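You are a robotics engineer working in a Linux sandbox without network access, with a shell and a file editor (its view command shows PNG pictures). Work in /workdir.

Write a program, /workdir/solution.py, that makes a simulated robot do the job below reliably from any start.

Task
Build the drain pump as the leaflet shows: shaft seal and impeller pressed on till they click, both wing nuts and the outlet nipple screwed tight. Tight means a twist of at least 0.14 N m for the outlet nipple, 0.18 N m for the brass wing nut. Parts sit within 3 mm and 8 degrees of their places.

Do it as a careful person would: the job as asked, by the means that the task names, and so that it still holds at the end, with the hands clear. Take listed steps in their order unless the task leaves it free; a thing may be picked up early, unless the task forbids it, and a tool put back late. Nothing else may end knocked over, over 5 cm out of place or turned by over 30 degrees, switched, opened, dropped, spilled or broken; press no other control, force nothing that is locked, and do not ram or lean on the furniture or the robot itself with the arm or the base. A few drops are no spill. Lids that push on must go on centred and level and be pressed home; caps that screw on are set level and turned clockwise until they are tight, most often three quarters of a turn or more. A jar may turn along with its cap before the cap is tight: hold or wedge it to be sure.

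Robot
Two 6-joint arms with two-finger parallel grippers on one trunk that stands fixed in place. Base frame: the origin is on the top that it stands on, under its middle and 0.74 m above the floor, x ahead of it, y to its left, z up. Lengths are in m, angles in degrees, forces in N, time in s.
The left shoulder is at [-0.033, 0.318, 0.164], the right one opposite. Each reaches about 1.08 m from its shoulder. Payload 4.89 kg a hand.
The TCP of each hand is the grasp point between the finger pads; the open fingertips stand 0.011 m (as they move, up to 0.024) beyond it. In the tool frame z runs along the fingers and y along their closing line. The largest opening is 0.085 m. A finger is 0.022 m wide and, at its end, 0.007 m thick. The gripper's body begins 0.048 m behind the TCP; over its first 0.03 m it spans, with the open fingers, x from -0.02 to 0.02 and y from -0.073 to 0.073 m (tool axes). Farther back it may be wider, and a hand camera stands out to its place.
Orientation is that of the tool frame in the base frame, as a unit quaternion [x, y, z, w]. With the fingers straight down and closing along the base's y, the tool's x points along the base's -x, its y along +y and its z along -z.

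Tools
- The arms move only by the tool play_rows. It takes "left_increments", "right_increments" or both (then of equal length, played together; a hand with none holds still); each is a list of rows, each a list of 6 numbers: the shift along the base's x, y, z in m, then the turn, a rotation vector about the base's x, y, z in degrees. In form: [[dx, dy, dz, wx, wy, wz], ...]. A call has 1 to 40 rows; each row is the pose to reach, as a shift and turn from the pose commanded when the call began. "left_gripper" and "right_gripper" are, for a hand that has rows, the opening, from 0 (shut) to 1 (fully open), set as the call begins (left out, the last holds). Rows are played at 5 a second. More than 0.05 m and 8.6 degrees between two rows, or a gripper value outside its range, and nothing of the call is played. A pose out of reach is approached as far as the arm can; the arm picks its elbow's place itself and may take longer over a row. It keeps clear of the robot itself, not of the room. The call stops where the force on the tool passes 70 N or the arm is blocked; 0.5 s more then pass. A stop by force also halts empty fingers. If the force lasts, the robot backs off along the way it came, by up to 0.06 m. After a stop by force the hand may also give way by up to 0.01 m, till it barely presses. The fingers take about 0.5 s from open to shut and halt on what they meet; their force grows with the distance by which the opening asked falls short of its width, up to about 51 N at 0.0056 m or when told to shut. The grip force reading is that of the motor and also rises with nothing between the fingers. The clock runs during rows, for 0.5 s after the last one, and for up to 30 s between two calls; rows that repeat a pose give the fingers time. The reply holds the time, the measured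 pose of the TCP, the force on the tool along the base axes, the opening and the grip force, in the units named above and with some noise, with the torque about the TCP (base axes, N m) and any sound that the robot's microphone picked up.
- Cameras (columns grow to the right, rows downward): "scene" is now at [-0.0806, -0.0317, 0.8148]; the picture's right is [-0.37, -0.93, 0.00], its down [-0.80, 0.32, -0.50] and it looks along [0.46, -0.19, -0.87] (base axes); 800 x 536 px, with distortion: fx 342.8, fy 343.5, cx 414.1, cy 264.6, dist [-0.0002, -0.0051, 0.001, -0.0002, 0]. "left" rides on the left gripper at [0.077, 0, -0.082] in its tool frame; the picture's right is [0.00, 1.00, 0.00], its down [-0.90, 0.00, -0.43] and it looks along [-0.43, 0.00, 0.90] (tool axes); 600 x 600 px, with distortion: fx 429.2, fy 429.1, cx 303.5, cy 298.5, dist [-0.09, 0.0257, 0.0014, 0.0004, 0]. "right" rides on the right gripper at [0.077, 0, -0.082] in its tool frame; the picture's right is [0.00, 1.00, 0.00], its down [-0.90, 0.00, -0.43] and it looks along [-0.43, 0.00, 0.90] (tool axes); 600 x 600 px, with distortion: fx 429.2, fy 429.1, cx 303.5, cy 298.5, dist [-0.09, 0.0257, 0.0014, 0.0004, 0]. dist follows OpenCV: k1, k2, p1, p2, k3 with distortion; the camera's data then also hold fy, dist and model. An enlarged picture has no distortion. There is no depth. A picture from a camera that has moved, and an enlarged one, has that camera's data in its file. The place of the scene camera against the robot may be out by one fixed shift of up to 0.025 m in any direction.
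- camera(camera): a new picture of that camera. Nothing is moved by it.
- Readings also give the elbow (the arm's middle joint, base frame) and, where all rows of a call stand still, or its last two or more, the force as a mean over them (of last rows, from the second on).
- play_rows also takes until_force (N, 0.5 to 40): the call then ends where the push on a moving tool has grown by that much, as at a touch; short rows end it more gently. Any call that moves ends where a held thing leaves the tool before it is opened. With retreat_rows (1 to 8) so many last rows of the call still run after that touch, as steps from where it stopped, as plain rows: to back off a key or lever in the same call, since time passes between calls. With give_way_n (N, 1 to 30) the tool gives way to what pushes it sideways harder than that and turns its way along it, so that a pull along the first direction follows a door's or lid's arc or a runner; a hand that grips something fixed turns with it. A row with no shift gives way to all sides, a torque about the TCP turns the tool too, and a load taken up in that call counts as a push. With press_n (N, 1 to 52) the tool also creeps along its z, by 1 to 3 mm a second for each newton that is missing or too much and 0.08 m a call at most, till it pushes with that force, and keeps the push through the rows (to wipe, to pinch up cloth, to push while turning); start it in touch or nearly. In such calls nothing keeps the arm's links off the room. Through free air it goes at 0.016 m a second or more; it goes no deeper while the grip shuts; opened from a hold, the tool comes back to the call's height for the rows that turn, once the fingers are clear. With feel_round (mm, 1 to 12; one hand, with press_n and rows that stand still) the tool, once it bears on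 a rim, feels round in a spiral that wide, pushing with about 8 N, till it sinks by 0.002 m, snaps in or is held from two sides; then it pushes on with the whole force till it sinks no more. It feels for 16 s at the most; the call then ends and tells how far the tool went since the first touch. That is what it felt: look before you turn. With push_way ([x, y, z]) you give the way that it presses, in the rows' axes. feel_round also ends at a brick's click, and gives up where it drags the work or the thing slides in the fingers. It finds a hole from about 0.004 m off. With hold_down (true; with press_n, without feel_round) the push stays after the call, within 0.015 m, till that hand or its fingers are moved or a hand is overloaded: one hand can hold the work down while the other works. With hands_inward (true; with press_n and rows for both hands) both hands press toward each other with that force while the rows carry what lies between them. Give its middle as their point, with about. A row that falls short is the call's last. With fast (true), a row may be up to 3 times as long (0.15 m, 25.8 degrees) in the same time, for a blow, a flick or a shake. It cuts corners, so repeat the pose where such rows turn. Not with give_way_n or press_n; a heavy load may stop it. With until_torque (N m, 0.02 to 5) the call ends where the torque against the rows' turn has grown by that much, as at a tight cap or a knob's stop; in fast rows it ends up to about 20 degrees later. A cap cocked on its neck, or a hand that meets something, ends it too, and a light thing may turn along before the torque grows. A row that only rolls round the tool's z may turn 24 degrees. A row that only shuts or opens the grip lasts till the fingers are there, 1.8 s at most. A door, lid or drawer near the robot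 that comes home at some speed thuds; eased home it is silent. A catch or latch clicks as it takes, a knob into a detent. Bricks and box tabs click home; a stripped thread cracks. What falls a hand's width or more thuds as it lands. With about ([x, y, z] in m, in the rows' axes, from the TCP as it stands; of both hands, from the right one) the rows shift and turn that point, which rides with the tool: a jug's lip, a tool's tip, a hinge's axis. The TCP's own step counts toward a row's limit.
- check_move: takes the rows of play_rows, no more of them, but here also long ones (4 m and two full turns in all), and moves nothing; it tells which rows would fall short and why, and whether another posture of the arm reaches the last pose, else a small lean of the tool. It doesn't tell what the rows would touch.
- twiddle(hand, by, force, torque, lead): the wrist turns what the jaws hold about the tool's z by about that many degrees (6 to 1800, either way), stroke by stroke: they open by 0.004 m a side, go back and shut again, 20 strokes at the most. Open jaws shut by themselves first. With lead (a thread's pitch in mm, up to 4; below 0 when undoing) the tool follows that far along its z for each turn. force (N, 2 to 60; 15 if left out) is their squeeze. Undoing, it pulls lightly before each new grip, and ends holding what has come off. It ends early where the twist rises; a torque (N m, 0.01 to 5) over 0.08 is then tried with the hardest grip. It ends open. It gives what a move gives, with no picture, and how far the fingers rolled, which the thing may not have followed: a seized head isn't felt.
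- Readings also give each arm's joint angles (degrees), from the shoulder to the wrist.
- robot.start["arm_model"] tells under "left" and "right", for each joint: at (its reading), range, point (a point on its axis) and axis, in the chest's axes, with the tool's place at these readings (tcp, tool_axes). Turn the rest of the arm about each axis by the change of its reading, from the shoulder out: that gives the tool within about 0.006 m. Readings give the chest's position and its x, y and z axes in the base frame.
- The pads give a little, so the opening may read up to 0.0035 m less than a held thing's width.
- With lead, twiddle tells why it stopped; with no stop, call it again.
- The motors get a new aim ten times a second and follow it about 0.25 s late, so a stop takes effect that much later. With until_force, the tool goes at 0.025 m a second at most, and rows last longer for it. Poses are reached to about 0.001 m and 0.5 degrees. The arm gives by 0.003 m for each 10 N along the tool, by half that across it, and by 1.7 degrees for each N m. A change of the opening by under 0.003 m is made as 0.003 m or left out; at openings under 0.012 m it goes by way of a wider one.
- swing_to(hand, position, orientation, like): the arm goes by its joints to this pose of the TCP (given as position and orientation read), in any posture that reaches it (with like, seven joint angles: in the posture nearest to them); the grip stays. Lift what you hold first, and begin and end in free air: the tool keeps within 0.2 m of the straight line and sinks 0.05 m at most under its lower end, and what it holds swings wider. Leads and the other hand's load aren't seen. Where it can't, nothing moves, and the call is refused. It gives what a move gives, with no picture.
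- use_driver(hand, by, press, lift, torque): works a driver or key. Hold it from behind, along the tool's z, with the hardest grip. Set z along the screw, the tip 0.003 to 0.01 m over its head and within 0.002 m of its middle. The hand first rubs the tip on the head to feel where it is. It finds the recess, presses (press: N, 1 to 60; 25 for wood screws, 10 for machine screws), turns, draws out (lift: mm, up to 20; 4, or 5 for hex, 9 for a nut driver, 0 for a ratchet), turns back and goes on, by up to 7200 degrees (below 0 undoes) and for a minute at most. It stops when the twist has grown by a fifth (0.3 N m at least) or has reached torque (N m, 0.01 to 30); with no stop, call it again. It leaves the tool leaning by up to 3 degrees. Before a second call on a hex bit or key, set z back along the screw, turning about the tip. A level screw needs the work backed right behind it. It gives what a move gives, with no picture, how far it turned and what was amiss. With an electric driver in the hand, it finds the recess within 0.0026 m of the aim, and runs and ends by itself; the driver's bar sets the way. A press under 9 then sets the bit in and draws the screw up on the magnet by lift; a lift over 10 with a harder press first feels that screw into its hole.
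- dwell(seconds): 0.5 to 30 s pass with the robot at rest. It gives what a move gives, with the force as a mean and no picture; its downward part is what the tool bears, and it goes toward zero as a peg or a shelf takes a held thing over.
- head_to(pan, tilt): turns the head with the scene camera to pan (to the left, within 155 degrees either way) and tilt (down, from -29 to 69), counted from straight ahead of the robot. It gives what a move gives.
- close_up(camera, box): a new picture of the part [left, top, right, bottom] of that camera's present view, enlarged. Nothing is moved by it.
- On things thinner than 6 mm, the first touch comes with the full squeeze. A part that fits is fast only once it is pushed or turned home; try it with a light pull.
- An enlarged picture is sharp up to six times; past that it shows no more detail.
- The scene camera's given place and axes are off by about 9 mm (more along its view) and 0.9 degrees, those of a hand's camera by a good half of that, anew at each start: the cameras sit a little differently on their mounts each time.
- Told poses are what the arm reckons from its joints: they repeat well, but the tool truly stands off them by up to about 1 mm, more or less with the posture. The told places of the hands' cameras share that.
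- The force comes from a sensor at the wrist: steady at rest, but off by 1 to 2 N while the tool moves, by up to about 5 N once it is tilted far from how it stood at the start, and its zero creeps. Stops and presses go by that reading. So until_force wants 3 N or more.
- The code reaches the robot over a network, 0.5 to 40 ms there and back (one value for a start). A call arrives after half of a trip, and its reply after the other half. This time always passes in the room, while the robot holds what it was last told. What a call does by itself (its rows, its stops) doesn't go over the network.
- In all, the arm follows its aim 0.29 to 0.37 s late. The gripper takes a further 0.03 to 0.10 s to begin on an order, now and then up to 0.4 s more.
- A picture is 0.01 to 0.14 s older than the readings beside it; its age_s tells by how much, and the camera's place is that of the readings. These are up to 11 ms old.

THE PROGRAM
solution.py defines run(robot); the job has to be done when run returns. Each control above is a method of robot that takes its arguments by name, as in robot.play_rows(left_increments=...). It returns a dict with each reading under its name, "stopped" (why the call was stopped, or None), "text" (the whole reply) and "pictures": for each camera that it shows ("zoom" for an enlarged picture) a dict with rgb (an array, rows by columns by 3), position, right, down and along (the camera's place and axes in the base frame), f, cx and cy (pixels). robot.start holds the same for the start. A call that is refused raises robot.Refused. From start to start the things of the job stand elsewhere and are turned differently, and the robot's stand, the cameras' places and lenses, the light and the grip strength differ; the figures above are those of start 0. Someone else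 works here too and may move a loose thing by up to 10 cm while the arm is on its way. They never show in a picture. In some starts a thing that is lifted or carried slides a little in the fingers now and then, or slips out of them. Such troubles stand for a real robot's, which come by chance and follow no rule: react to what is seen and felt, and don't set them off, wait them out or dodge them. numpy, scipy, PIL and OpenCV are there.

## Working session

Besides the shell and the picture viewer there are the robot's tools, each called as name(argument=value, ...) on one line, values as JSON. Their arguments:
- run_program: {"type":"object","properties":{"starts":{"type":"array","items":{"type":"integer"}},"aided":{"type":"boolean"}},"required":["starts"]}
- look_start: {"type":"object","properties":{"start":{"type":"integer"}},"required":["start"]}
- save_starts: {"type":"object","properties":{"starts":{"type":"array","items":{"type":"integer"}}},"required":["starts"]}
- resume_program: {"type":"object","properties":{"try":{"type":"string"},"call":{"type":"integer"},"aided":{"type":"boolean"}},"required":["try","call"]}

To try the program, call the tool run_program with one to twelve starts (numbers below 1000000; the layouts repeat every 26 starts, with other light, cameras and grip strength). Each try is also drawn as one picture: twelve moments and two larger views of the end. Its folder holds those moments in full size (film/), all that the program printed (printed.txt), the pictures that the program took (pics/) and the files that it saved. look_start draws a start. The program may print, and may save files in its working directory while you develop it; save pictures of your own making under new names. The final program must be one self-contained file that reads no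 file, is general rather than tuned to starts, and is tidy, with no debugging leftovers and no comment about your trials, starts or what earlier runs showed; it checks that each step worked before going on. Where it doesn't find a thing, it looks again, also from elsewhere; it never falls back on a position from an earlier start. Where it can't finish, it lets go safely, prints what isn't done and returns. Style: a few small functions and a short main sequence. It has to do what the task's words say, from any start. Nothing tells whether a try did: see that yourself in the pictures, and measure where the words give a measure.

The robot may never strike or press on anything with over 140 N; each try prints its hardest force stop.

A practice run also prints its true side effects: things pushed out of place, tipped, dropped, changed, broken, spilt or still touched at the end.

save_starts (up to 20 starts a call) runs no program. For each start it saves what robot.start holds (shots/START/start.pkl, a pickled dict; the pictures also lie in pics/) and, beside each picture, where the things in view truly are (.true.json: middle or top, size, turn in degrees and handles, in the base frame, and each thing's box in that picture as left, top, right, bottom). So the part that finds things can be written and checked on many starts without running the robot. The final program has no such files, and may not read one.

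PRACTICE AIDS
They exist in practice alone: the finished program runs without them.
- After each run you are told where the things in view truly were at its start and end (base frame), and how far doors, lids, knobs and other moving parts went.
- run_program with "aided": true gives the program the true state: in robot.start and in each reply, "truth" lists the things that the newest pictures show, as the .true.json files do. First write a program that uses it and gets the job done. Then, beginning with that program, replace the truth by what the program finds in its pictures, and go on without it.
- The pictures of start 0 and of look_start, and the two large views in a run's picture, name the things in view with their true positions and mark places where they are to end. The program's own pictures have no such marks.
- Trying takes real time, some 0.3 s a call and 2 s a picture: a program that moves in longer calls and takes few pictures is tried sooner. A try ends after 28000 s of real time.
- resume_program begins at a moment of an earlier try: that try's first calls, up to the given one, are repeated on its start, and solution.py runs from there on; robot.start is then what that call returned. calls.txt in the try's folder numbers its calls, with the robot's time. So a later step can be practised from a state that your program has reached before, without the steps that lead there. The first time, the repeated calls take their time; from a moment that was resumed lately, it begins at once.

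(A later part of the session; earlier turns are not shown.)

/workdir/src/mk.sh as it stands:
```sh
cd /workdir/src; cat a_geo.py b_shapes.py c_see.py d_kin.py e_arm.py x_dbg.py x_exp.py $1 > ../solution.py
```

```bash
cd /workdir && ls -la . src dev && wc -l src/*.py && cat mk.sh && cat src/a_geo.py src/b_shapes.py
```

```text
.:
total 88
drwxr-xr-x 10 agent agent  4096 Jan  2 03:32 .
drwxr-xr-x 22 root  root   4096 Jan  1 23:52 ..
drwx------  3 agent agent  4096 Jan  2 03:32 .config
drwxr-xr-x  2 agent agent  4096 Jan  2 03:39 dev
-rw-r--r--  1 agent agent  1376 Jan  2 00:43 layouts.py
-rw-r--r--  1 agent agent   638 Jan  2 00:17 mont.py
drwxr-xr-x  2 agent agent  4096 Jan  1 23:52 pics
drwxr-xr-x 41 agent agent  4096 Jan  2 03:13 runs
drwxr-xr-x 28 agent agent  4096 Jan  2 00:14 shots
-rw-r--r--  1 agent agent 27226 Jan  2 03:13 solution.py
drwxr-xr-x  2 agent agent  4096 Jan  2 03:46 src
drwxr-xr-x  3 agent agent  4096 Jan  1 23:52 start0
-rw-r--r--  1 agent agent   669 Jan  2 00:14 tools_show.py
drwxr-xr-x  2 agent agent  4096 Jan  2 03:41 v

dev:
total 88
drwxr-xr-x  2 agent agent 4096 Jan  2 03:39 .
drwxr-xr-x 10 agent agent 4096 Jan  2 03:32 ..
-rw-r--r--  1 agent agent 1774 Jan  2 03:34 data.py
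-rw-r--r--  1 agent agent 2624 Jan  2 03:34 det.py
-rw-r--r--  1 agent agent 8697 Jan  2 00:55 dims.py
-rw-r--r--  1 agent agent 1283 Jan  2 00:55 dims2.py
-rw-r--r--  1 agent agent  395 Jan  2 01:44 dims3.py
-rw-r--r--  1 agent agent 1436 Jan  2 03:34 ev.py
-rw-r--r--  1 agent agent 1112 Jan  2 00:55 fit1.pkl
-rw-r--r--  1 agent agent 2721 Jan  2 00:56 fit2.pkl
-rw-r--r--  1 agent agent 3469 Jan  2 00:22 kin.py
-rw-r--r--  1 agent agent  753 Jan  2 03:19 lf.py
-rw-r--r--  1 agent agent  915 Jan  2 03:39 lf2.py
-rw-r--r--  1 agent agent 1915 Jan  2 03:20 st.py
-rw-r--r--  1 agent agent 1657 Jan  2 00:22 t1.py
-rw-r--r--  1 agent agent 1614 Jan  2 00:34 t2.py
-rw-r--r--  1 agent agent 3324 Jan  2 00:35 t3.py
-rw-r--r--  1 agent agent 1877 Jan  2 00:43 t4.py
-rw-r--r--  1 agent agent  420 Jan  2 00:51 t5.py
-rw-r--r--  1 agent agent 2359 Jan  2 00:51 vis.py

src:
total 92
drwxr-xr-x  2 agent agent  4096 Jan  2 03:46 .
drwxr-xr-x 10 agent agent  4096 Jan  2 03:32 ..
-rw-r--r--  1 agent agent  1934 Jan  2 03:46 a_geo.py
-rw-r--r--  1 agent agent 10183 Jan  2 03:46 b_shapes.py
-rw-r--r--  1 agent agent 12379 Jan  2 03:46 c_see.py
-rw-r--r--  1 agent agent  4875 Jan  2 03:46 d_kin.py
-rw-r--r--  1 agent agent  3923 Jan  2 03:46 e_arm.py
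-rw-r--r--  1 agent agent  9347 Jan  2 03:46 f_plan.py
-rw-r--r--  1 agent agent  6125 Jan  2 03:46 g_find.py
-rw-r--r--  1 agent agent   107 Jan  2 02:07 mk.sh
-rw-r--r--  1 agent agent   761 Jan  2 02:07 x_dbg.py
-rw-r--r--  1 agent agent  4970 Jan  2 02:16 x_exp.py
-rw-r--r--  1 agent agent   407 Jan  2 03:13 y.py
   81 src/a_geo.py
  208 src/b_shapes.py
  218 src/c_see.py
   77 src/d_kin.py
   85 src/e_arm.py
  182 src/f_plan.py
  125 src/g_find.py
   18 src/x_dbg.py
   79 src/x_exp.py
    7 src/y.py
 1080 totalcat: mk.sh: No such file or directory
```

```bash
cd /workdir && cat src/c_see.py src/d_kin.py
```

```text
# ---------------------------------------------------------------- measuring in pictures

def fingertips(width):
    """How far the fingertips stand beyond the TCP at this opening."""
    return min(np.sqrt(0.0571 ** 2 - (width / 2 - 0.005) ** 2) - 0.032, 0.024)


def shaded(balls, points, eye):
    """Which points have one of the balls between them and the eye."""
    rays, centres = points - eye, balls[:, :3] - eye
    lengths, onto = dot(rays, rays)[:, None], rays @ centres.T
    part = np.clip(onto / lengths, 0.1, 1)
    return (dot(centres, centres) - 2 * part * onto + part ** 2 * lengths < balls[:, 3] ** 2).any(1)


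class View:
    """An undistorted picture; mount is the small error of its camera's told place (a row)."""

    def __init__(self, picture, mount, balls=np.zeros((0, 4)), tool=None, width=0.0):
        self.rgb, self.f = picture['rgb'], picture['f']
        self.centre = np.array([picture['cx'], picture['cy']])
        axes = np.transpose([picture['right'], picture['down'], picture['along']])
        self.told = frame(picture['position'], Rotation.from_matrix(axes).as_rotvec(degrees=True))
        self.mount, self.balls, self.tool, self.width, self.screens = mount, balls, tool, width, []
        self.fields = {}
        self.tones = np.sqrt(cv2.GaussianBlur(self.rgb.astype(np.float32), (0, 0), 1.0) + 4)

    @property
    def camera(self):
        return self.told @ frame(self.mount[:3], self.mount[3:])

    def project(self, points):
        local = carry(inv(self.camera), points)
        return self.f * local[..., :2] / np.maximum(local[..., 2:], MM) + self.centre

    def shows(self, points):
        """Which points lie in the picture and not behind the robot or one of the screening things."""
        pixels, eye = self.project(points), self.camera[:3, 3]
        inside = ((pixels > 4) & (pixels < np.array(self.rgb.shape[1::-1]) - 5)).all(1)
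        inside &= ~shaded(self.balls, points, eye)
        for thing in self.screens:
            inside &= ~hidden(thing.shape.solids, carry(inv(thing.pose), points), carry(inv(thing.pose), eye))
        if self.tool is None:
            return inside
        gap, tip = self.width / 2 / MM - 1, fingertips(self.width) / MM + 2
        fingers = [block(-x, x, *sorted((s * gap, s * (gap + thick))), -80, tip - back)
                   for x, thick, back in ((13, 11, 0), (15, 22, 22), (21, 45, 40)) for s in SIDES]
        to_tool = inv(self.tool)
        return inside & ~hidden(np.array(fingers) * MM, carry(to_tool, points), (to_tool @ self.camera)[:3, 3])

    def colours(self, points):
        return cv2.remap(self.tones, self.project(points).astype(np.float32), None, cv2.INTER_LINEAR,
                         borderMode=cv2.BORDER_REPLICATE)

    def directions(self, blur):
        if blur not in self.fields:
            self.fields[blur] = directions(self.tones, blur)
        return self.fields[blur]

    def outline(self, thing):
        """A thing's visible edge points: in its own frame, as pixels, and their normals in the picture."""
        points, tangents = thing.shape.outline((inv(thing.pose) @ self.camera)[:3, 3])
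        shown = self.shows(carry(thing.pose, points))
        points, tangents = points[shown], tangents[shown]
        pixels = self.project(carry(thing.pose, points))
        along = self.project(carry(thing.pose, points + 0.1 * MM * tangents)) - pixels
        return points, pixels, along[:, ::-1] * (1, -1) / (norm(along, axis=1, keepdims=True) + 1e-9)

    def edges_near(self, pixels, normals, reach):
        """For each pixel, how far along its normal the likeliest edge lies, and how strong that is."""
        steps = np.linspace(-reach, reach, 41)
        step, profile = steps[1] - steps[0], 0
        for aside in (-2, 0, 2):
            at = (pixels + aside * normals[:, ::-1] * (1, -1))[:, None] + steps[:, None] * normals[:, None]
            profile += cv2.remap(self.tones, at.astype(np.float32), None, cv2.INTER_CUBIC,
                                 borderMode=cv2.BORDER_REPLICATE) / 3
        slope = norm(gaussian_filter1d(profile, max(0.7, 0.7 / step), axis=1, order=1, mode='nearest'), axis=2) / step
        peaks = (slope[:, 1:-1] >= slope[:, :-2]) & (slope[:, 1:-1] > slope[:, 2:])
        best = (peaks * np.sqrt(slope[:, 1:-1]) * np.exp(-(steps[1:-1] / reach) ** 2)).argmax(1)
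        rows = np.arange(len(best))
        a, b, c = (slope[rows, best + k] for k in range(3))
        between = np.clip(0.5 * (a - c) / np.minimum(a - 2 * b + c, -1e-9), -1, 1)
        return steps[best + 1] + step * between, b * peaks[rows, best]


def edge_equations(view, thing, reach):
    """How far (m) the picture's edges lie from the model's, and how that changes with its pose and the mount."""
    points, pixels, normals = view.outline(thing)
    if len(points) < 8:
        return np.zeros(0), np.zeros((0, 12)), np.zeros(0), 1.0
    camera, world = view.camera, carry(thing.pose, points)
    local = carry(inv(camera), world)
    pixel = local[:, 2].mean() / view.f
    offsets, strength = view.edges_near(pixels, normals, max(reach / pixel, 2.5))
    across = np.c_[normals, -dot(normals, local[:, :2]) / local[:, 2]] * (local[:, 2].mean() / local[:, 2:])
    in_base = across @ camera[:3, :3].T
    slopes = np.c_[in_base, np.radians(np.cross(world - thing.pose[:3, 3], in_base)),
                   -across, -np.radians(np.cross(local, across))]
    return offsets * pixel, slopes, np.clip(strength / 0.4, 0, 1) * (strength > 0.08), pixel


STANDING = (0.02, 0.02, 0, 0, 0, 20)
FIXED = (0,) * 6


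def fit(views, thing, reaches, freedom=STANDING, mount_freedom=FIXED):
    """Moves a thing (and the views' mount) till its edges match the pictures; gives the share that do."""
    spread, moved, share = np.r_[freedom, mount_freedom], np.zeros(12), 0.0
    for reach in np.array(reaches) * MM:
        equations = [edge_equations(view, thing, reach) for view in views]
        gaps, slopes, weights = (np.concatenate(part) for part in list(zip(*equations))[:3])
        if len(gaps) == 0:
            return 0.0
        scale = max(reach / 3, 0.8 * max(e[3] for e in equations))
        slopes, step = slopes * spread, np.zeros(12)
        for _ in range(10):
            trust = (weights / (1 + ((gaps - slopes @ step) / scale) ** 2)) ** 2 / (3 * scale) ** 2
            step = np.linalg.solve(slopes.T * trust @ slopes + np.eye(12), slopes.T * trust @ gaps - moved)
        moved += step
        thing.pose = displaced(thing.pose, (step * spread)[:6])
        views[0].mount += (step * spread)[6:]
        share = np.mean(weights * (abs(gaps - slopes @ step) < 1.5 * scale))
    return share


def directions(tones, blur):
    """The edge direction at each pixel as a doubled angle, of length up to 1."""
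    tones = cv2.GaussianBlur(tones, (0, 0), blur)
    slope = cv2.Sobel(tones, cv2.CV_32F, 1, 0) + 1j * cv2.Sobel(tones, cv2.CV_32F, 0, 1)
    return (slope ** 2).sum(2) / ((abs(slope) ** 2).sum(2) + 4 / blur ** 2)


def slide(view, thing, reach, turns=(0,), blur=2.0):
    """Shifts a thing over the table, by up to reach, and turns it to where its outline fits the picture best."""
    field, start, best = view.directions(blur), thing.pose, 0.0
    step = 1.25 * blur * norm(thing.middle - view.camera[:3, 3]) / view.f
    grid = np.arange(-int(reach / step), int(reach / step) + 1) * step
    shifts = np.array(list(itertools.product(grid, grid, [0])))
    moves = view.project(thing.middle + shifts) - view.project(thing.middle)
    for turn in turns:
        trial = thing.at(start @ spin(turn))
        _, pixels, normals = view.outline(trial)
        if len(pixels) < 12:
            continue
        at = np.clip(pixels[::2] + moves[:, None] + 0.5, 0, np.array(field.shape[::-1]) - 1).astype(int)
        scores = (field[at[..., 1], at[..., 0]] @ (normals[::2] @ (1, -1j)) ** 2).real / at.shape[1]
        if scores.max() > best:
            best, thing.pose = scores.max(), frame(shifts[scores.argmax()]) @ trial.pose
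    return best


def circle_map(view, kind, ground):
    """How well the circles round a kind's axis match the picture, for each place on a grid of the table."""
    score = 0
    for radius, height in kind.circles:
        field = directions(view.colours(ground + UP * (height * MM + kind.floor)), 0.9)
        span = np.arange(-int(radius / kind.grain) - 1, int(radius / kind.grain) + 2)
        offset = span + 1j * span[:, None]
        weight = np.maximum(1 - abs(abs(offset) - radius / kind.grain), 0)
        kernel = weight / weight.sum() * np.exp(2j * np.angle(offset))
        score += cv2.filter2D(field.real, -1, kernel.real) + cv2.filter2D(field.imag, -1, kernel.imag)
    return score / len(kind.circles)


def print_map(view, light, pose, ground):
    """How well the leaflet's print matches the picture, for each place on a grid in the axes of a pose."""
    match = power = 0
    for row, pattern in enumerate(PRINT - PRINT.mean()):
        pixels = view.project(carry(pose, ground + np.array(on_panel(7, 15 * row + 7)) * MM))
        seen = cv2.remap(light, pixels.astype(np.float32), None, cv2.INTER_LINEAR)
        match += cv2.filter2D(seen, -1, pattern[None])
        power += cv2.filter2D(seen ** 2, -1, 1 + 0 * pattern[None])
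    return match / np.sqrt(PRINT.size * PRINT.var() * (power + 0.3 * PRINT.size))


def leaflet_in(view, guess=None):
    """The leaflet where its print matches a picture best, anywhere or near a guess; None if it doesn't."""
    start, reach, turns = (guess.pose, 6, range(-8, 9, 2)) if guess else (frame(), 45, range(0, 360, 5))
    grain = 0.015 * view.f / norm(start[:3, 3] + 0.13 * UP - view.camera[:3, 3])
    light = view.tones.min(2)
    light = np.clip(cv2.GaussianBlur(light, (0, 0), 0.3 * grain) - cv2.GaussianBlur(light, (0, 0), 2 * grain), -2, 2)
    ground = np.dstack(np.meshgrid(np.arange(-reach - 14, reach + 15), np.arange(-reach, reach + 1), [0])) * 0.015
    scores = np.array([print_map(view, light, start @ spin(turn), ground)[:, 14:-14] for turn in turns])
    turn, *place = np.unravel_index(scores.argmax(), scores.shape)
    leaflet = Thing(KINDS['leaflet'], start @ spin(turns[turn]) @ frame(ground[:, 14:][tuple(place)]), score=scores.max())
    return leaflet if leaflet.score > 0.22 and fit([view], leaflet, (10, 8, 6, 4, 4), (0.02, 0.02, 0, 0, 0, 5)) > 0.3 else None


def tinted(view, thing):
    """Whether the picture has the thing's colour at its place."""
    radius, height = thing.kind.skin
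    spots = np.array([rim(8, 0)[:, :3] * part * radius / 8 + height * UP for part in (0.8, 1, 1.2)]) * MM
    tints = -2 * np.diff(np.log(view.colours(carry(thing.pose, spots))))
    low, high = np.reshape(thing.kind.tint, (2, 2)).T
    return ((low < tints) & (tints < high)).all(2).mean() > (0.7 if thing.kind.tint is GREY else 0.25)


def matches(view, thing, reach, turns=None):
    """Fits a thing that lies within reach, at any turn if none are given; tells whether it is there."""
    kind, pixel = thing.kind, norm(thing.middle - view.camera[:3, 3]) / view.f
    if turns is None:
        turns = np.arange(0, kind.period or 1, min(np.degrees(4 * kind.grain * MM / thing.shape.radius), 10))
    slide(view, thing, reach, turns, blur=max(round(kind.grain * MM / pixel), 1.5))
    share = fit([view], thing, np.array([2, 1.4, 1, 1]) * kind.grain)
    shown = view.shows(carry(thing.pose, thing.shape.edges[:, :3])).mean()
    thing.score = np.sqrt(share * slide(view, thing, 0, blur=1.5) * min(shown / 0.8, 1))
    return thing.score > kind.needs and tinted(view, thing)


def sightings(view, kind, area):
    """The things of a kind that a picture shows within an area of the table (two corners)."""
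    ground = np.dstack(np.meshgrid(*(np.arange(low, high, kind.grain * MM) for low, high in np.transpose(area)), [0]))
    scores = circle_map(view, kind, ground)
    peaks = (scores == cv2.dilate(scores, np.ones((9, 9)))) & (scores > 0.3)
    things = [Thing(kind, frame(place + UP * kind.floor)) for place in ground[peaks][np.argsort(-scores[peaks])[:150]]]
    things = itertools.compress(things, view.shows(np.reshape([thing.middle for thing in things], (-1, 3))))
    things = itertools.islice((thing for thing in things if tinted(view, thing)), 2 + 2 * kind.count)
    return sorted((thing for thing in things if matches(view, thing, 2 * kind.grain * MM)), key=lambda thing: -thing.score)
# ---------------------------------------------------------------- the arms' geometry

UPPER, FORE, OFFSET, WRIST, FLANGE = 0.425, 0.392, 0.134, 0.1, 0.242
LIMITS = np.array([[-168, 168], [-92, 109], [12, 162], [-63, 270], [-167, 167], [-173, 173]])
HANDED = {'left': -1.0, 'right': 1.0}
SHOULDER = {'left': np.array([0.06, 0.42, 0.164]), 'right': np.array([0.06, -0.42, 0.164])}
CAMERA = np.array([0.077, 0, -0.082])
SIGHT = np.array([-0.43, 0, 0.903])
OPEN = 0.085
NOTHING = np.zeros((0, 4))
MAST = np.vstack([np.linspace((0, 0, 0.1, 0.02), (-0.17, 0, 0.78, 0.02), 30),
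                  np.linspace((-0.095, 0, 0.11, 0.022), (0.045, 0, 0.11, 0.022), 8),
                  np.linspace((0, 0, 0, 0.052), (0, 0, 0.08, 0.04), 4)])
FIRST_SHOULDER, FIRST_UPPER, FIRST_ELBOW, FIRST_WRIST, FIRST_PAD = 6, 10, 22, 38, 58


def links(hand, joints):
    """For rows of joint angles: the directions and joints of the arm, and the tool's pose."""
    q, s = np.radians(np.atleast_2d(joints)).T[:, :, None], HANDED[hand]
    out = np.c_[np.cos(q[0]), s * np.sin(q[0]), 0 * q[0]]
    side, pitch = s * np.cross(UP, out), q[1] + q[2] - q[3]
    upper, fore, link, ahead = (np.sin(a) * out + np.cos(a) * UP
                                for a in (q[1], q[1] + q[2], pitch + np.pi / 2, pitch + np.pi))
    z = np.cos(q[4]) * side + np.sin(q[4]) * ahead
    x = np.cos(q[5]) * link + s * np.sin(q[5]) * np.cross(z, link)
    elbow = SHOULDER[hand] + UPPER * upper
    wrist = elbow + FORE * fore
    tool = np.tile(np.eye(4), (len(z), 1, 1))
    tool[:, :3] = np.stack([-x, -np.cross(z, x), z, wrist + OFFSET * side + WRIST * link + FLANGE * z], 2)
    return side, upper, link, elbow, wrist, tool


def joints_for(hand, tools):
    """The joint angles, elbow up and ahead, for tool poses; NaN where there are none."""
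    tools, s = np.reshape(tools, (-1, 4, 4)), HANDED[hand]
    x, z = tools[:, :3, 0], tools[:, :3, 2]
    centre = tools[:, :3, 3] - FLANGE * z - SHOULDER[hand]
    with np.errstate(invalid='ignore'):
        turn = np.arctan2(centre[:, 1], centre[:, 0]) - s * np.arcsin(OFFSET / norm(centre[:, :2], axis=1))
        out = np.c_[np.cos(turn), np.sin(turn), 0 * turn]
        bend = np.arccos(dot(z, s * np.cross(UP, out)))
        pitch = np.arctan2(-dot(z, out), -z[:, 2])
        link = np.cos(pitch)[:, None] * out - np.sin(pitch)[:, None] * UP
        ahead, above = dot(centre - WRIST * link, out), (centre - WRIST * link)[:, 2]
        elbow = np.arccos((ahead ** 2 + above ** 2 - UPPER ** 2 - FORE ** 2) / (2 * UPPER * FORE))
    shoulder = np.arctan2(ahead, above) - np.arctan2(FORE * np.sin(elbow), UPPER + FORE * np.cos(elbow))
    roll = np.arctan2(-s * dot(x, np.cross(z, link)), -dot(x, link))
    joints = np.degrees(np.c_[s * turn, shoulder, elbow, shoulder + elbow - pitch, bend, roll])
    joints[:, 0] = (joints[:, 0] + 180) % 360 - 180
    joints[~((joints > LIMITS[:, 0]) & (joints < LIMITS[:, 1])).all(1) | (dot(centre, out) < 0.12)] = np.nan
    return joints


def posture(turn, roll, radius, height):
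    """Joint angles that hold the fingers straight down at this distance from the arm's foot."""
    joints = joints_for('right', frame((SHOULDER['right'][0] + radius, SHOULDER['right'][1], height)) @ DOWN)[0]
    return np.r_[turn, joints[1:5], roll]


def body(hand, joints, width=OPEN, load=NOTHING):
    """The arm as a chain of balls (x, y, z, radius) for rows of joint angles, and its load (balls in tool axes)."""
    side, _, link, elbow, wrist, tool = links(hand, joints)
    base, flange = SHOULDER[hand] + 0 * side, wrist + OFFSET * side + WRIST * link
    limbs = ((base - 0.155 * UP, base - 0.155 * UP, 0.088, 1), (base - 0.1 * UP, base + 0.02 * UP, 0.06, 5),
             (base + 0.068 * side, base + 0.158 * side, 0.06, 4), (base + 0.138 * side, elbow + 0.138 * side, 0.05, 12),
             (elbow + 0.03 * side, elbow + 0.15 * side, 0.06, 4), (elbow, wrist, 0.04, 12),
             (wrist - 0.013 * side, wrist + 0.127 * side, 0.056, 4), (flange - 0.14 * link, flange, 0.04, 5),
             (flange, flange + 0.14 * tool[:, :3, 2], 0.044, 5))
    half, tip = width / 2, fingertips(width)
    finger = ((0, 0.044 + 0.22 * width, -0.058, 0.018), (0, half + 0.014, -0.035, 0.018), (0, half + 0.004, tip - 0.024, 0.013),
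              (-0.006, half + 0.003, tip - 0.006, 0.006), (0.006, half + 0.003, tip - 0.006, 0.006))
    gripper = np.vstack([(0.055, 0, -0.11, 0.022), (0.082, 0, -0.097, 0.02),
                         *((x, s * y, z, r) for x, y, z, r in finger for s in SIDES), load])
    centres = [np.linspace(a, b, count, axis=1) for a, b, _, count in limbs]
    centres = np.hstack(centres + [gripper[:, :3] @ tool[:, :3, :3].transpose(0, 2, 1) + tool[:, None, :3, 3]])
    radii = np.concatenate([[r] * count for _, _, r, count in limbs] + [gripper[:, 3]])
    return np.dstack([centres, radii + 0 * centres[..., 0]])
```

```bash
cd /workdir && cat src/e_arm.py src/f_plan.py
```

```text
# ---------------------------------------------------------------- driving an arm

class Arm:
    def __init__(self, robot, hand):
        self.robot, self.hand, self.reply = robot, hand, robot.start
        self.mount, self.calibrated, self.clicks = np.zeros(6), False, 0
        self.held, self.hold = None, None
        self.first_turn = self.joints[0]

    def reading(self, name):
        return np.array(self.reply[f'{self.hand}_{name}'])

    @property
    def pose(self):
        return frame(self.reading('position'), Rotation.from_quat(self.reading('orientation')).as_rotvec(degrees=True))

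    @property
    def joints(self):
        return np.delete(self.reading('joint angles'), 2)

    @property
    def width(self):
        return float(self.reading('width'))

    @property
    def load(self):
        return NOTHING if self.held is None else self.held.at(self.hold).balls

    @property
    def balls(self):
        return body(self.hand, self.joints, self.width, self.load)[0]

    def play(self, rows, width=None, **options):
        """Plays rows; tells why they were stopped, if they were."""
        options[f'{self.hand}_increments'] = np.asarray(rows, float).tolist()
        if width is not None:
            options[f'{self.hand}_gripper'] = float(np.clip(width / OPEN, 0, 1))
        self.reply = self.robot.play_rows(**options)
        self.clicks += bool(re.search('heard:.*(snap|click)', self.reply['text']))
        if self.held:
            self.held.pose = self.pose @ self.hold
        return self.reply['stopped']

    def grip(self, width):
        self.play(np.zeros((3, 6)), width)

    def shift(self, row, step=0.02, **options):
        """Goes straight by a shift and turn, in rows of the given length."""
        count = min(int(max(norm(row[:3]) / step, norm(row[3:]) / 7)) + 1, 39)
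        return self.play(np.minimum(np.arange(1, count + 2) / count, 1)[:, None] * row, **options)

    def lift(self, height, step=0.02, **options):
        return self.shift(np.array([0, 0, height, 0, 0, 0]), step, **options)

    def line(self, goal, step=0.02, **options):
        return self.shift(difference(self.pose, goal), step, **options)

    def settle(self, goal, step=0.02):
        """Comes down exactly on a pose: the arm heeds only steps of some length."""
        if self.line(rise(4 * MM) @ goal, step) or self.line(goal):
            raise Trouble(f'the {self.hand} hand met something')

    def follow(self, path, width=None):
        """Goes through rows of joint angles that lie close together."""
        tools = links(self.hand, path)[-1]
        steps = np.array([difference(a, b) for a, b in zip(tools, tools[1:])])
        effort = np.r_[0, np.cumsum(np.max([norm(steps[:, :3], axis=1) / 0.038, norm(steps[:, 3:], axis=1) / 7,
                                            abs(np.diff(path, axis=0))[:, :3].max(1) / 5], 0))]
        marks = np.linspace(0, effort[-1], int(effort[-1]) + 2)[1:]
        rows = tools[np.r_[np.searchsorted(effort, marks[:-1]), -1, -1]]
        for chunk in np.array_split(rows, len(rows) // 24 + 1):
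            if self.play(difference(self.pose, chunk), width):
                raise Trouble(f'the {self.hand} arm was stopped on its way: {self.reply["stopped"]}')

    def zoom(self, point=None, radius=None):
        """A picture from the hand's camera, enlarged to a radius round a point if one is given."""
        box = np.array([0, 0, 600, 600])
        if point is not None:
            offset = carry(inv(self.pose), point) - CAMERA
            depth = offset @ SIGHT
            pixel = 300 + 429 * np.array([offset[1], offset @ np.cross(SIGHT, (0, 1, 0))]) / depth
            half = np.clip(429 * radius / depth, 55, 300)
            middle = np.clip(pixel, half, 600 - half)
            box = np.r_[middle - half, middle + half]
        return self.robot.close_up(camera=self.hand, box=[int(b) for b in box])['pictures']['zoom']

# ---------------------------------------------------------------- keeping clear of everything

TRANSIT = 0.2
HEAD_DOUBT, HAND_DOUBT, CLOSE_DOUBT = 0.05, 0.012, 0.002
GROUND = np.array(list(itertools.product(np.arange(-0.4, 0.9, 0.03), np.arange(-0.9, 0.9, 0.03), [0])))


class Bench:
    """The two arms, and what is known of the things on the table."""

    def __init__(self, robot):
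        self.robot, self.builder, self.helper = robot, Arm(robot, 'right'), Arm(robot, 'left')
        self.things, self.pump = [], None
        self.loose = {name: kind.count for name, kind in KINDS.items()}
        self.glances = np.zeros(len(GROUND))

    def other(self, arm):
        return self.helper if arm is self.builder else self.builder

    def named(self, name):
        return [thing for thing in self.things if thing.name == name]

    def locked(self, arm):
        """The builder's shoulder sweeps low enough to hit the motor, so it may not turn till that is located."""
        motors = self.named('motor') + [a.held for a in (self.builder, self.helper) if a.held and a.held.name == 'motor']
        return arm is self.builder and not any(motor.doubt < HEAD_DOUBT for motor in motors)

    def look(self, arm, point=None, radius=None):
        balls = np.vstack([MAST, arm.balls[:FIRST_WRIST], self.other(arm).balls])
        return View(arm.zoom(point, radius), arm.mount, balls, arm.pose, arm.width)


def thing_gaps(thing, balls):
    """The gap between each ball and a thing, whose solids count as reaching down to the table."""
    x, y, half_x, half_y, r, _, top = thing.shape.solids.T
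    u, v, w = np.moveaxis(carry(inv(thing.pose), balls[..., :3]), -1, 0)[..., None]
    flat = np.hypot(np.maximum(abs(u - x) - half_x, 0), np.maximum(abs(v - y) - half_y, 0)) - r - thing.doubt
    return np.hypot(np.maximum(flat, 0), np.maximum(w - top, 0)).min(-1) - balls[..., 3]


def ball_gaps(balls, others):
    """The gap between each ball and the nearest of the others."""
    gaps = cdist(balls.reshape(-1, 4)[:, :3], others[:, :3]) - others[:, 3]
    return gaps.min(1).reshape(balls.shape[:-1]) - balls[..., 3]


def leeway(balls, things, spare=()):
    """The room that each ball of an arm has beyond its margin to the mast, its own arm, the table and the things.

    The pads and the load may touch the things in spare."""
    gaps = ball_gaps(balls, MAST) - 0.012
    outer, inner = balls[:, FIRST_WRIST:, None], balls[:, None, :FIRST_ELBOW]
    own = norm(outer[..., :3] - inner[..., :3], axis=3) - outer[..., 3] - inner[..., 3] - 0.03
    gaps[:, FIRST_WRIST:] = np.minimum(gaps[:, FIRST_WRIST:], own.min(2))
    part = slice(FIRST_SHOULDER, FIRST_PAD)
    gaps[:, part] = np.minimum(gaps[:, part], balls[:, part, 2] - balls[:, part, 3])
    for thing in things:
        part = slice(FIRST_SHOULDER, FIRST_PAD if thing in spare else None)
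        gaps[:, part] = np.minimum(gaps[:, part], thing_gaps(thing, balls[:, part]) - 0.005)
    return gaps


def between(start, goal):
    return np.linspace(start, goal, int((abs(goal - start) / (1.5, 1.5, 1.5, 3, 3, 5)).max()) + 2)


def route(bench, arm, goal, width):
    """Rows of joint angles that lead an arm to a goal at transit height or above, clear of everything."""
    start, other = arm.joints, bench.other(arm).balls

    def room(joints):
        balls = body(arm.hand, joints, width, arm.load)
        gaps = np.minimum(leeway(balls, bench.things), ball_gaps(balls, other) - 0.03)
        return np.c_[gaps, links(arm.hand, joints)[-1][:, 2, 3] - TRANSIT + 0.01]

    least = np.minimum(room([start, goal]).min(0), 0) - 0.5 * MM
    ends = links(arm.hand, [start, goal])[-1]
    nodes = np.vstack([start, goal, joints_for(arm.hand, [rise(up) @ end for end in ends for up in (0.07, 0.15, 0.23)])] + [
        posture(turn, roll, radius, height) for turn in (start[0], goal[0]) for roll in (start[5], goal[5])
        for radius, height in ((0.27, 0.3), (0.3, 0.42), (0.38, 0.25), (0.45, 0.42), (0.55, 0.3), (0.65, 0.42))])
    nodes = nodes[(room(nodes) > least).all(1)]
    costs, checked = cdist(*[nodes * (1, 1, 1, 0.5, 0.5, 0.5)] * 2, 'chebyshev') + 5, set()
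    while True:
        lengths, before = dijkstra(costs, indices=1, return_predecessors=True)
        if np.isinf(lengths[0]):
            raise Trouble(f'the {arm.hand} arm has no free way')
        legs = [(0, before[0])]
        while legs[-1][1] != 1:
            legs.append((legs[-1][1], before[legs[-1][1]]))
        for i, j in legs:
            if (i, j) not in checked and not (room(between(nodes[i], nodes[j])) > least).all():
                costs[i, j] = costs[j, i] = np.inf
                break
            checked.add((i, j))
        else:
            return np.vstack([between(nodes[i], nodes[j]) for i, j in legs])


def backed(pose, height=TRANSIT):
    """A tool pose drawn back along the fingers till it is at least so high."""
    return pose @ rise(max(height - pose[2, 3], 0) / pose[2, 2])


def travel(bench, arm, goal, width=None):
    """Takes the tool to a pose: back to transit height, across, and in along the fingers."""
    step = difference(arm.pose, goal)
    if norm(step[:2]) > 0.02 or norm(step[3:]) > 20 or abs(joints_for(arm.hand, goal)[0, 5] - arm.joints[5]) > 30:
        if arm.pose[2, 3] < TRANSIT - 0.005 and arm.line(backed(arm.pose), 0.03):
            raise Trouble(f'the {arm.hand} hand was stopped on its way up')
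        way_in = joints_for(arm.hand, [backed(goal, height) for height in np.linspace(TRANSIT, 0, 21)])
        arm.follow(np.vstack([route(bench, arm, way_in[0], width or arm.width), way_in]), width)
    elif arm.line(goal, 0.03, width=width):
        raise Trouble(f'the {arm.hand} hand met something')


def waiting_places(bench, arm):
    """Joint angles at which an arm may wait, with their costs: as it stands, or drawn in and turned aside."""
    now, places = arm.joints, [(0.0, arm.joints)]
    for way in SIDES:
        turns = np.arange(now[0], now[0] + way if bench.locked(arm) else way * 150, way * 3.0)
        joints = np.reshape([posture(turn, 0, 0.33, 0.42) for turn in turns], (-1, 6))
        balls = body(arm.hand, joints, arm.width, arm.load)
        gaps = leeway(balls, bench.things)
        swept = np.logical_and.accumulate((gaps >= np.minimum(gaps[:1], 0))[:, :FIRST_UPPER + 2].all(1))
        clear = swept & (gaps[:, FIRST_UPPER + 2:].min(1) > 0) & (ball_gaps(balls, bench.other(arm).balls).min(1) > 0.03)
        outward = np.maximum(min(arm.first_turn, -75 if arm is bench.builder else 0) - turns, 0)
        clear &= np.arange(len(turns)) % 5 == 0
        places += zip((0.3 + abs(turns - now[0]) / 300 + outward / 40)[clear], joints[clear])
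    return places


class Plan(NamedTuple):
    cost: float
    arm: Arm
    poses: np.ndarray
    wait: np.ndarray


def choose(bench, arm, options, costs=0, width=OPEN, load=NOTHING, spare=()):
    """The cheapest option (a row of tool poses) that an arm can take, with the other arm's waiting place; or None."""
    options, other = np.array(options), bench.other(arm)
    joints = joints_for(arm.hand, options).reshape(len(options), -1, 6)
    costs = costs + (abs(joints[:, 0] - arm.joints) / (200, 200, 200, 400, 400, 400)).max(1) + 0 * joints.sum((1, 2))
    if bench.locked(arm):
        costs[abs(joints[..., 0] - arm.joints[0]).max(1) > 2] = np.nan
    order, places = np.argsort(costs)[:np.isfinite(costs).sum()], None
    for batch in (order[k:k + 36] for k in range(0, len(order), 36)):
        balls = body(arm.hand, joints[batch].reshape(-1, 6), width, load)
        room = leeway(balls, bench.things, spare).reshape(len(batch), -1).min(1)
        if room.max() < 0:
            continue
        batch, balls, room = batch[room >= 0], balls.reshape(len(batch), -1, 4)[room >= 0], room[room >= 0]
        places, plans = places or waiting_places(bench, other), []
        for cost, wait in places:
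            there = body(other.hand, wait, other.width, other.load)[0]
            low, high = (ball_gaps(balls, part).min(1) - 0.03 for part in np.split(there, [FIRST_UPPER + 4]))
            tight = 60 * np.maximum(0.015 - np.minimum(room, low), 0) + 8 * np.maximum(0.15 - high, 0)
            totals = np.where(np.minimum(low, high) > 0, costs[batch] + cost + tight, np.inf)
            plans.append(Plan(totals.min(), arm, options[batch[totals.argmin()]], wait))
        best = min(plans, key=lambda plan: plan.cost)
        if np.isfinite(best.cost):
            return best
    return None


def make_way(bench, plan):
    """Sends the other arm to the plan's waiting place."""
    other = bench.other(plan.arm)
    if abs(plan.wait - other.joints).max() > 1:
        travel(bench, other, links(other.hand, plan.wait)[-1][0])


def wake(arm):
    """Lifts a hand over everything, and unfolds an arm that stands bent over backward."""
    if arm.lift(0.39 - arm.pose[2, 3]):
        raise Trouble(f'the {arm.hand} hand could not rise')
    if not abs(joints_for(arm.hand, arm.pose)[0] - arm.joints).max() < 5:
        joints = posture(arm.joints[0], arm.joints[5], 0.25, 0.42)
        pose = links(arm.hand, joints)[-1][0]
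        arm.reply = arm.robot.swing_to(hand=arm.hand, position=pose[:3, 3].tolist(), like=np.insert(joints, 2, 0).tolist(),
                                       orientation=Rotation.from_matrix(pose[:3, :3]).as_quat().tolist())
```

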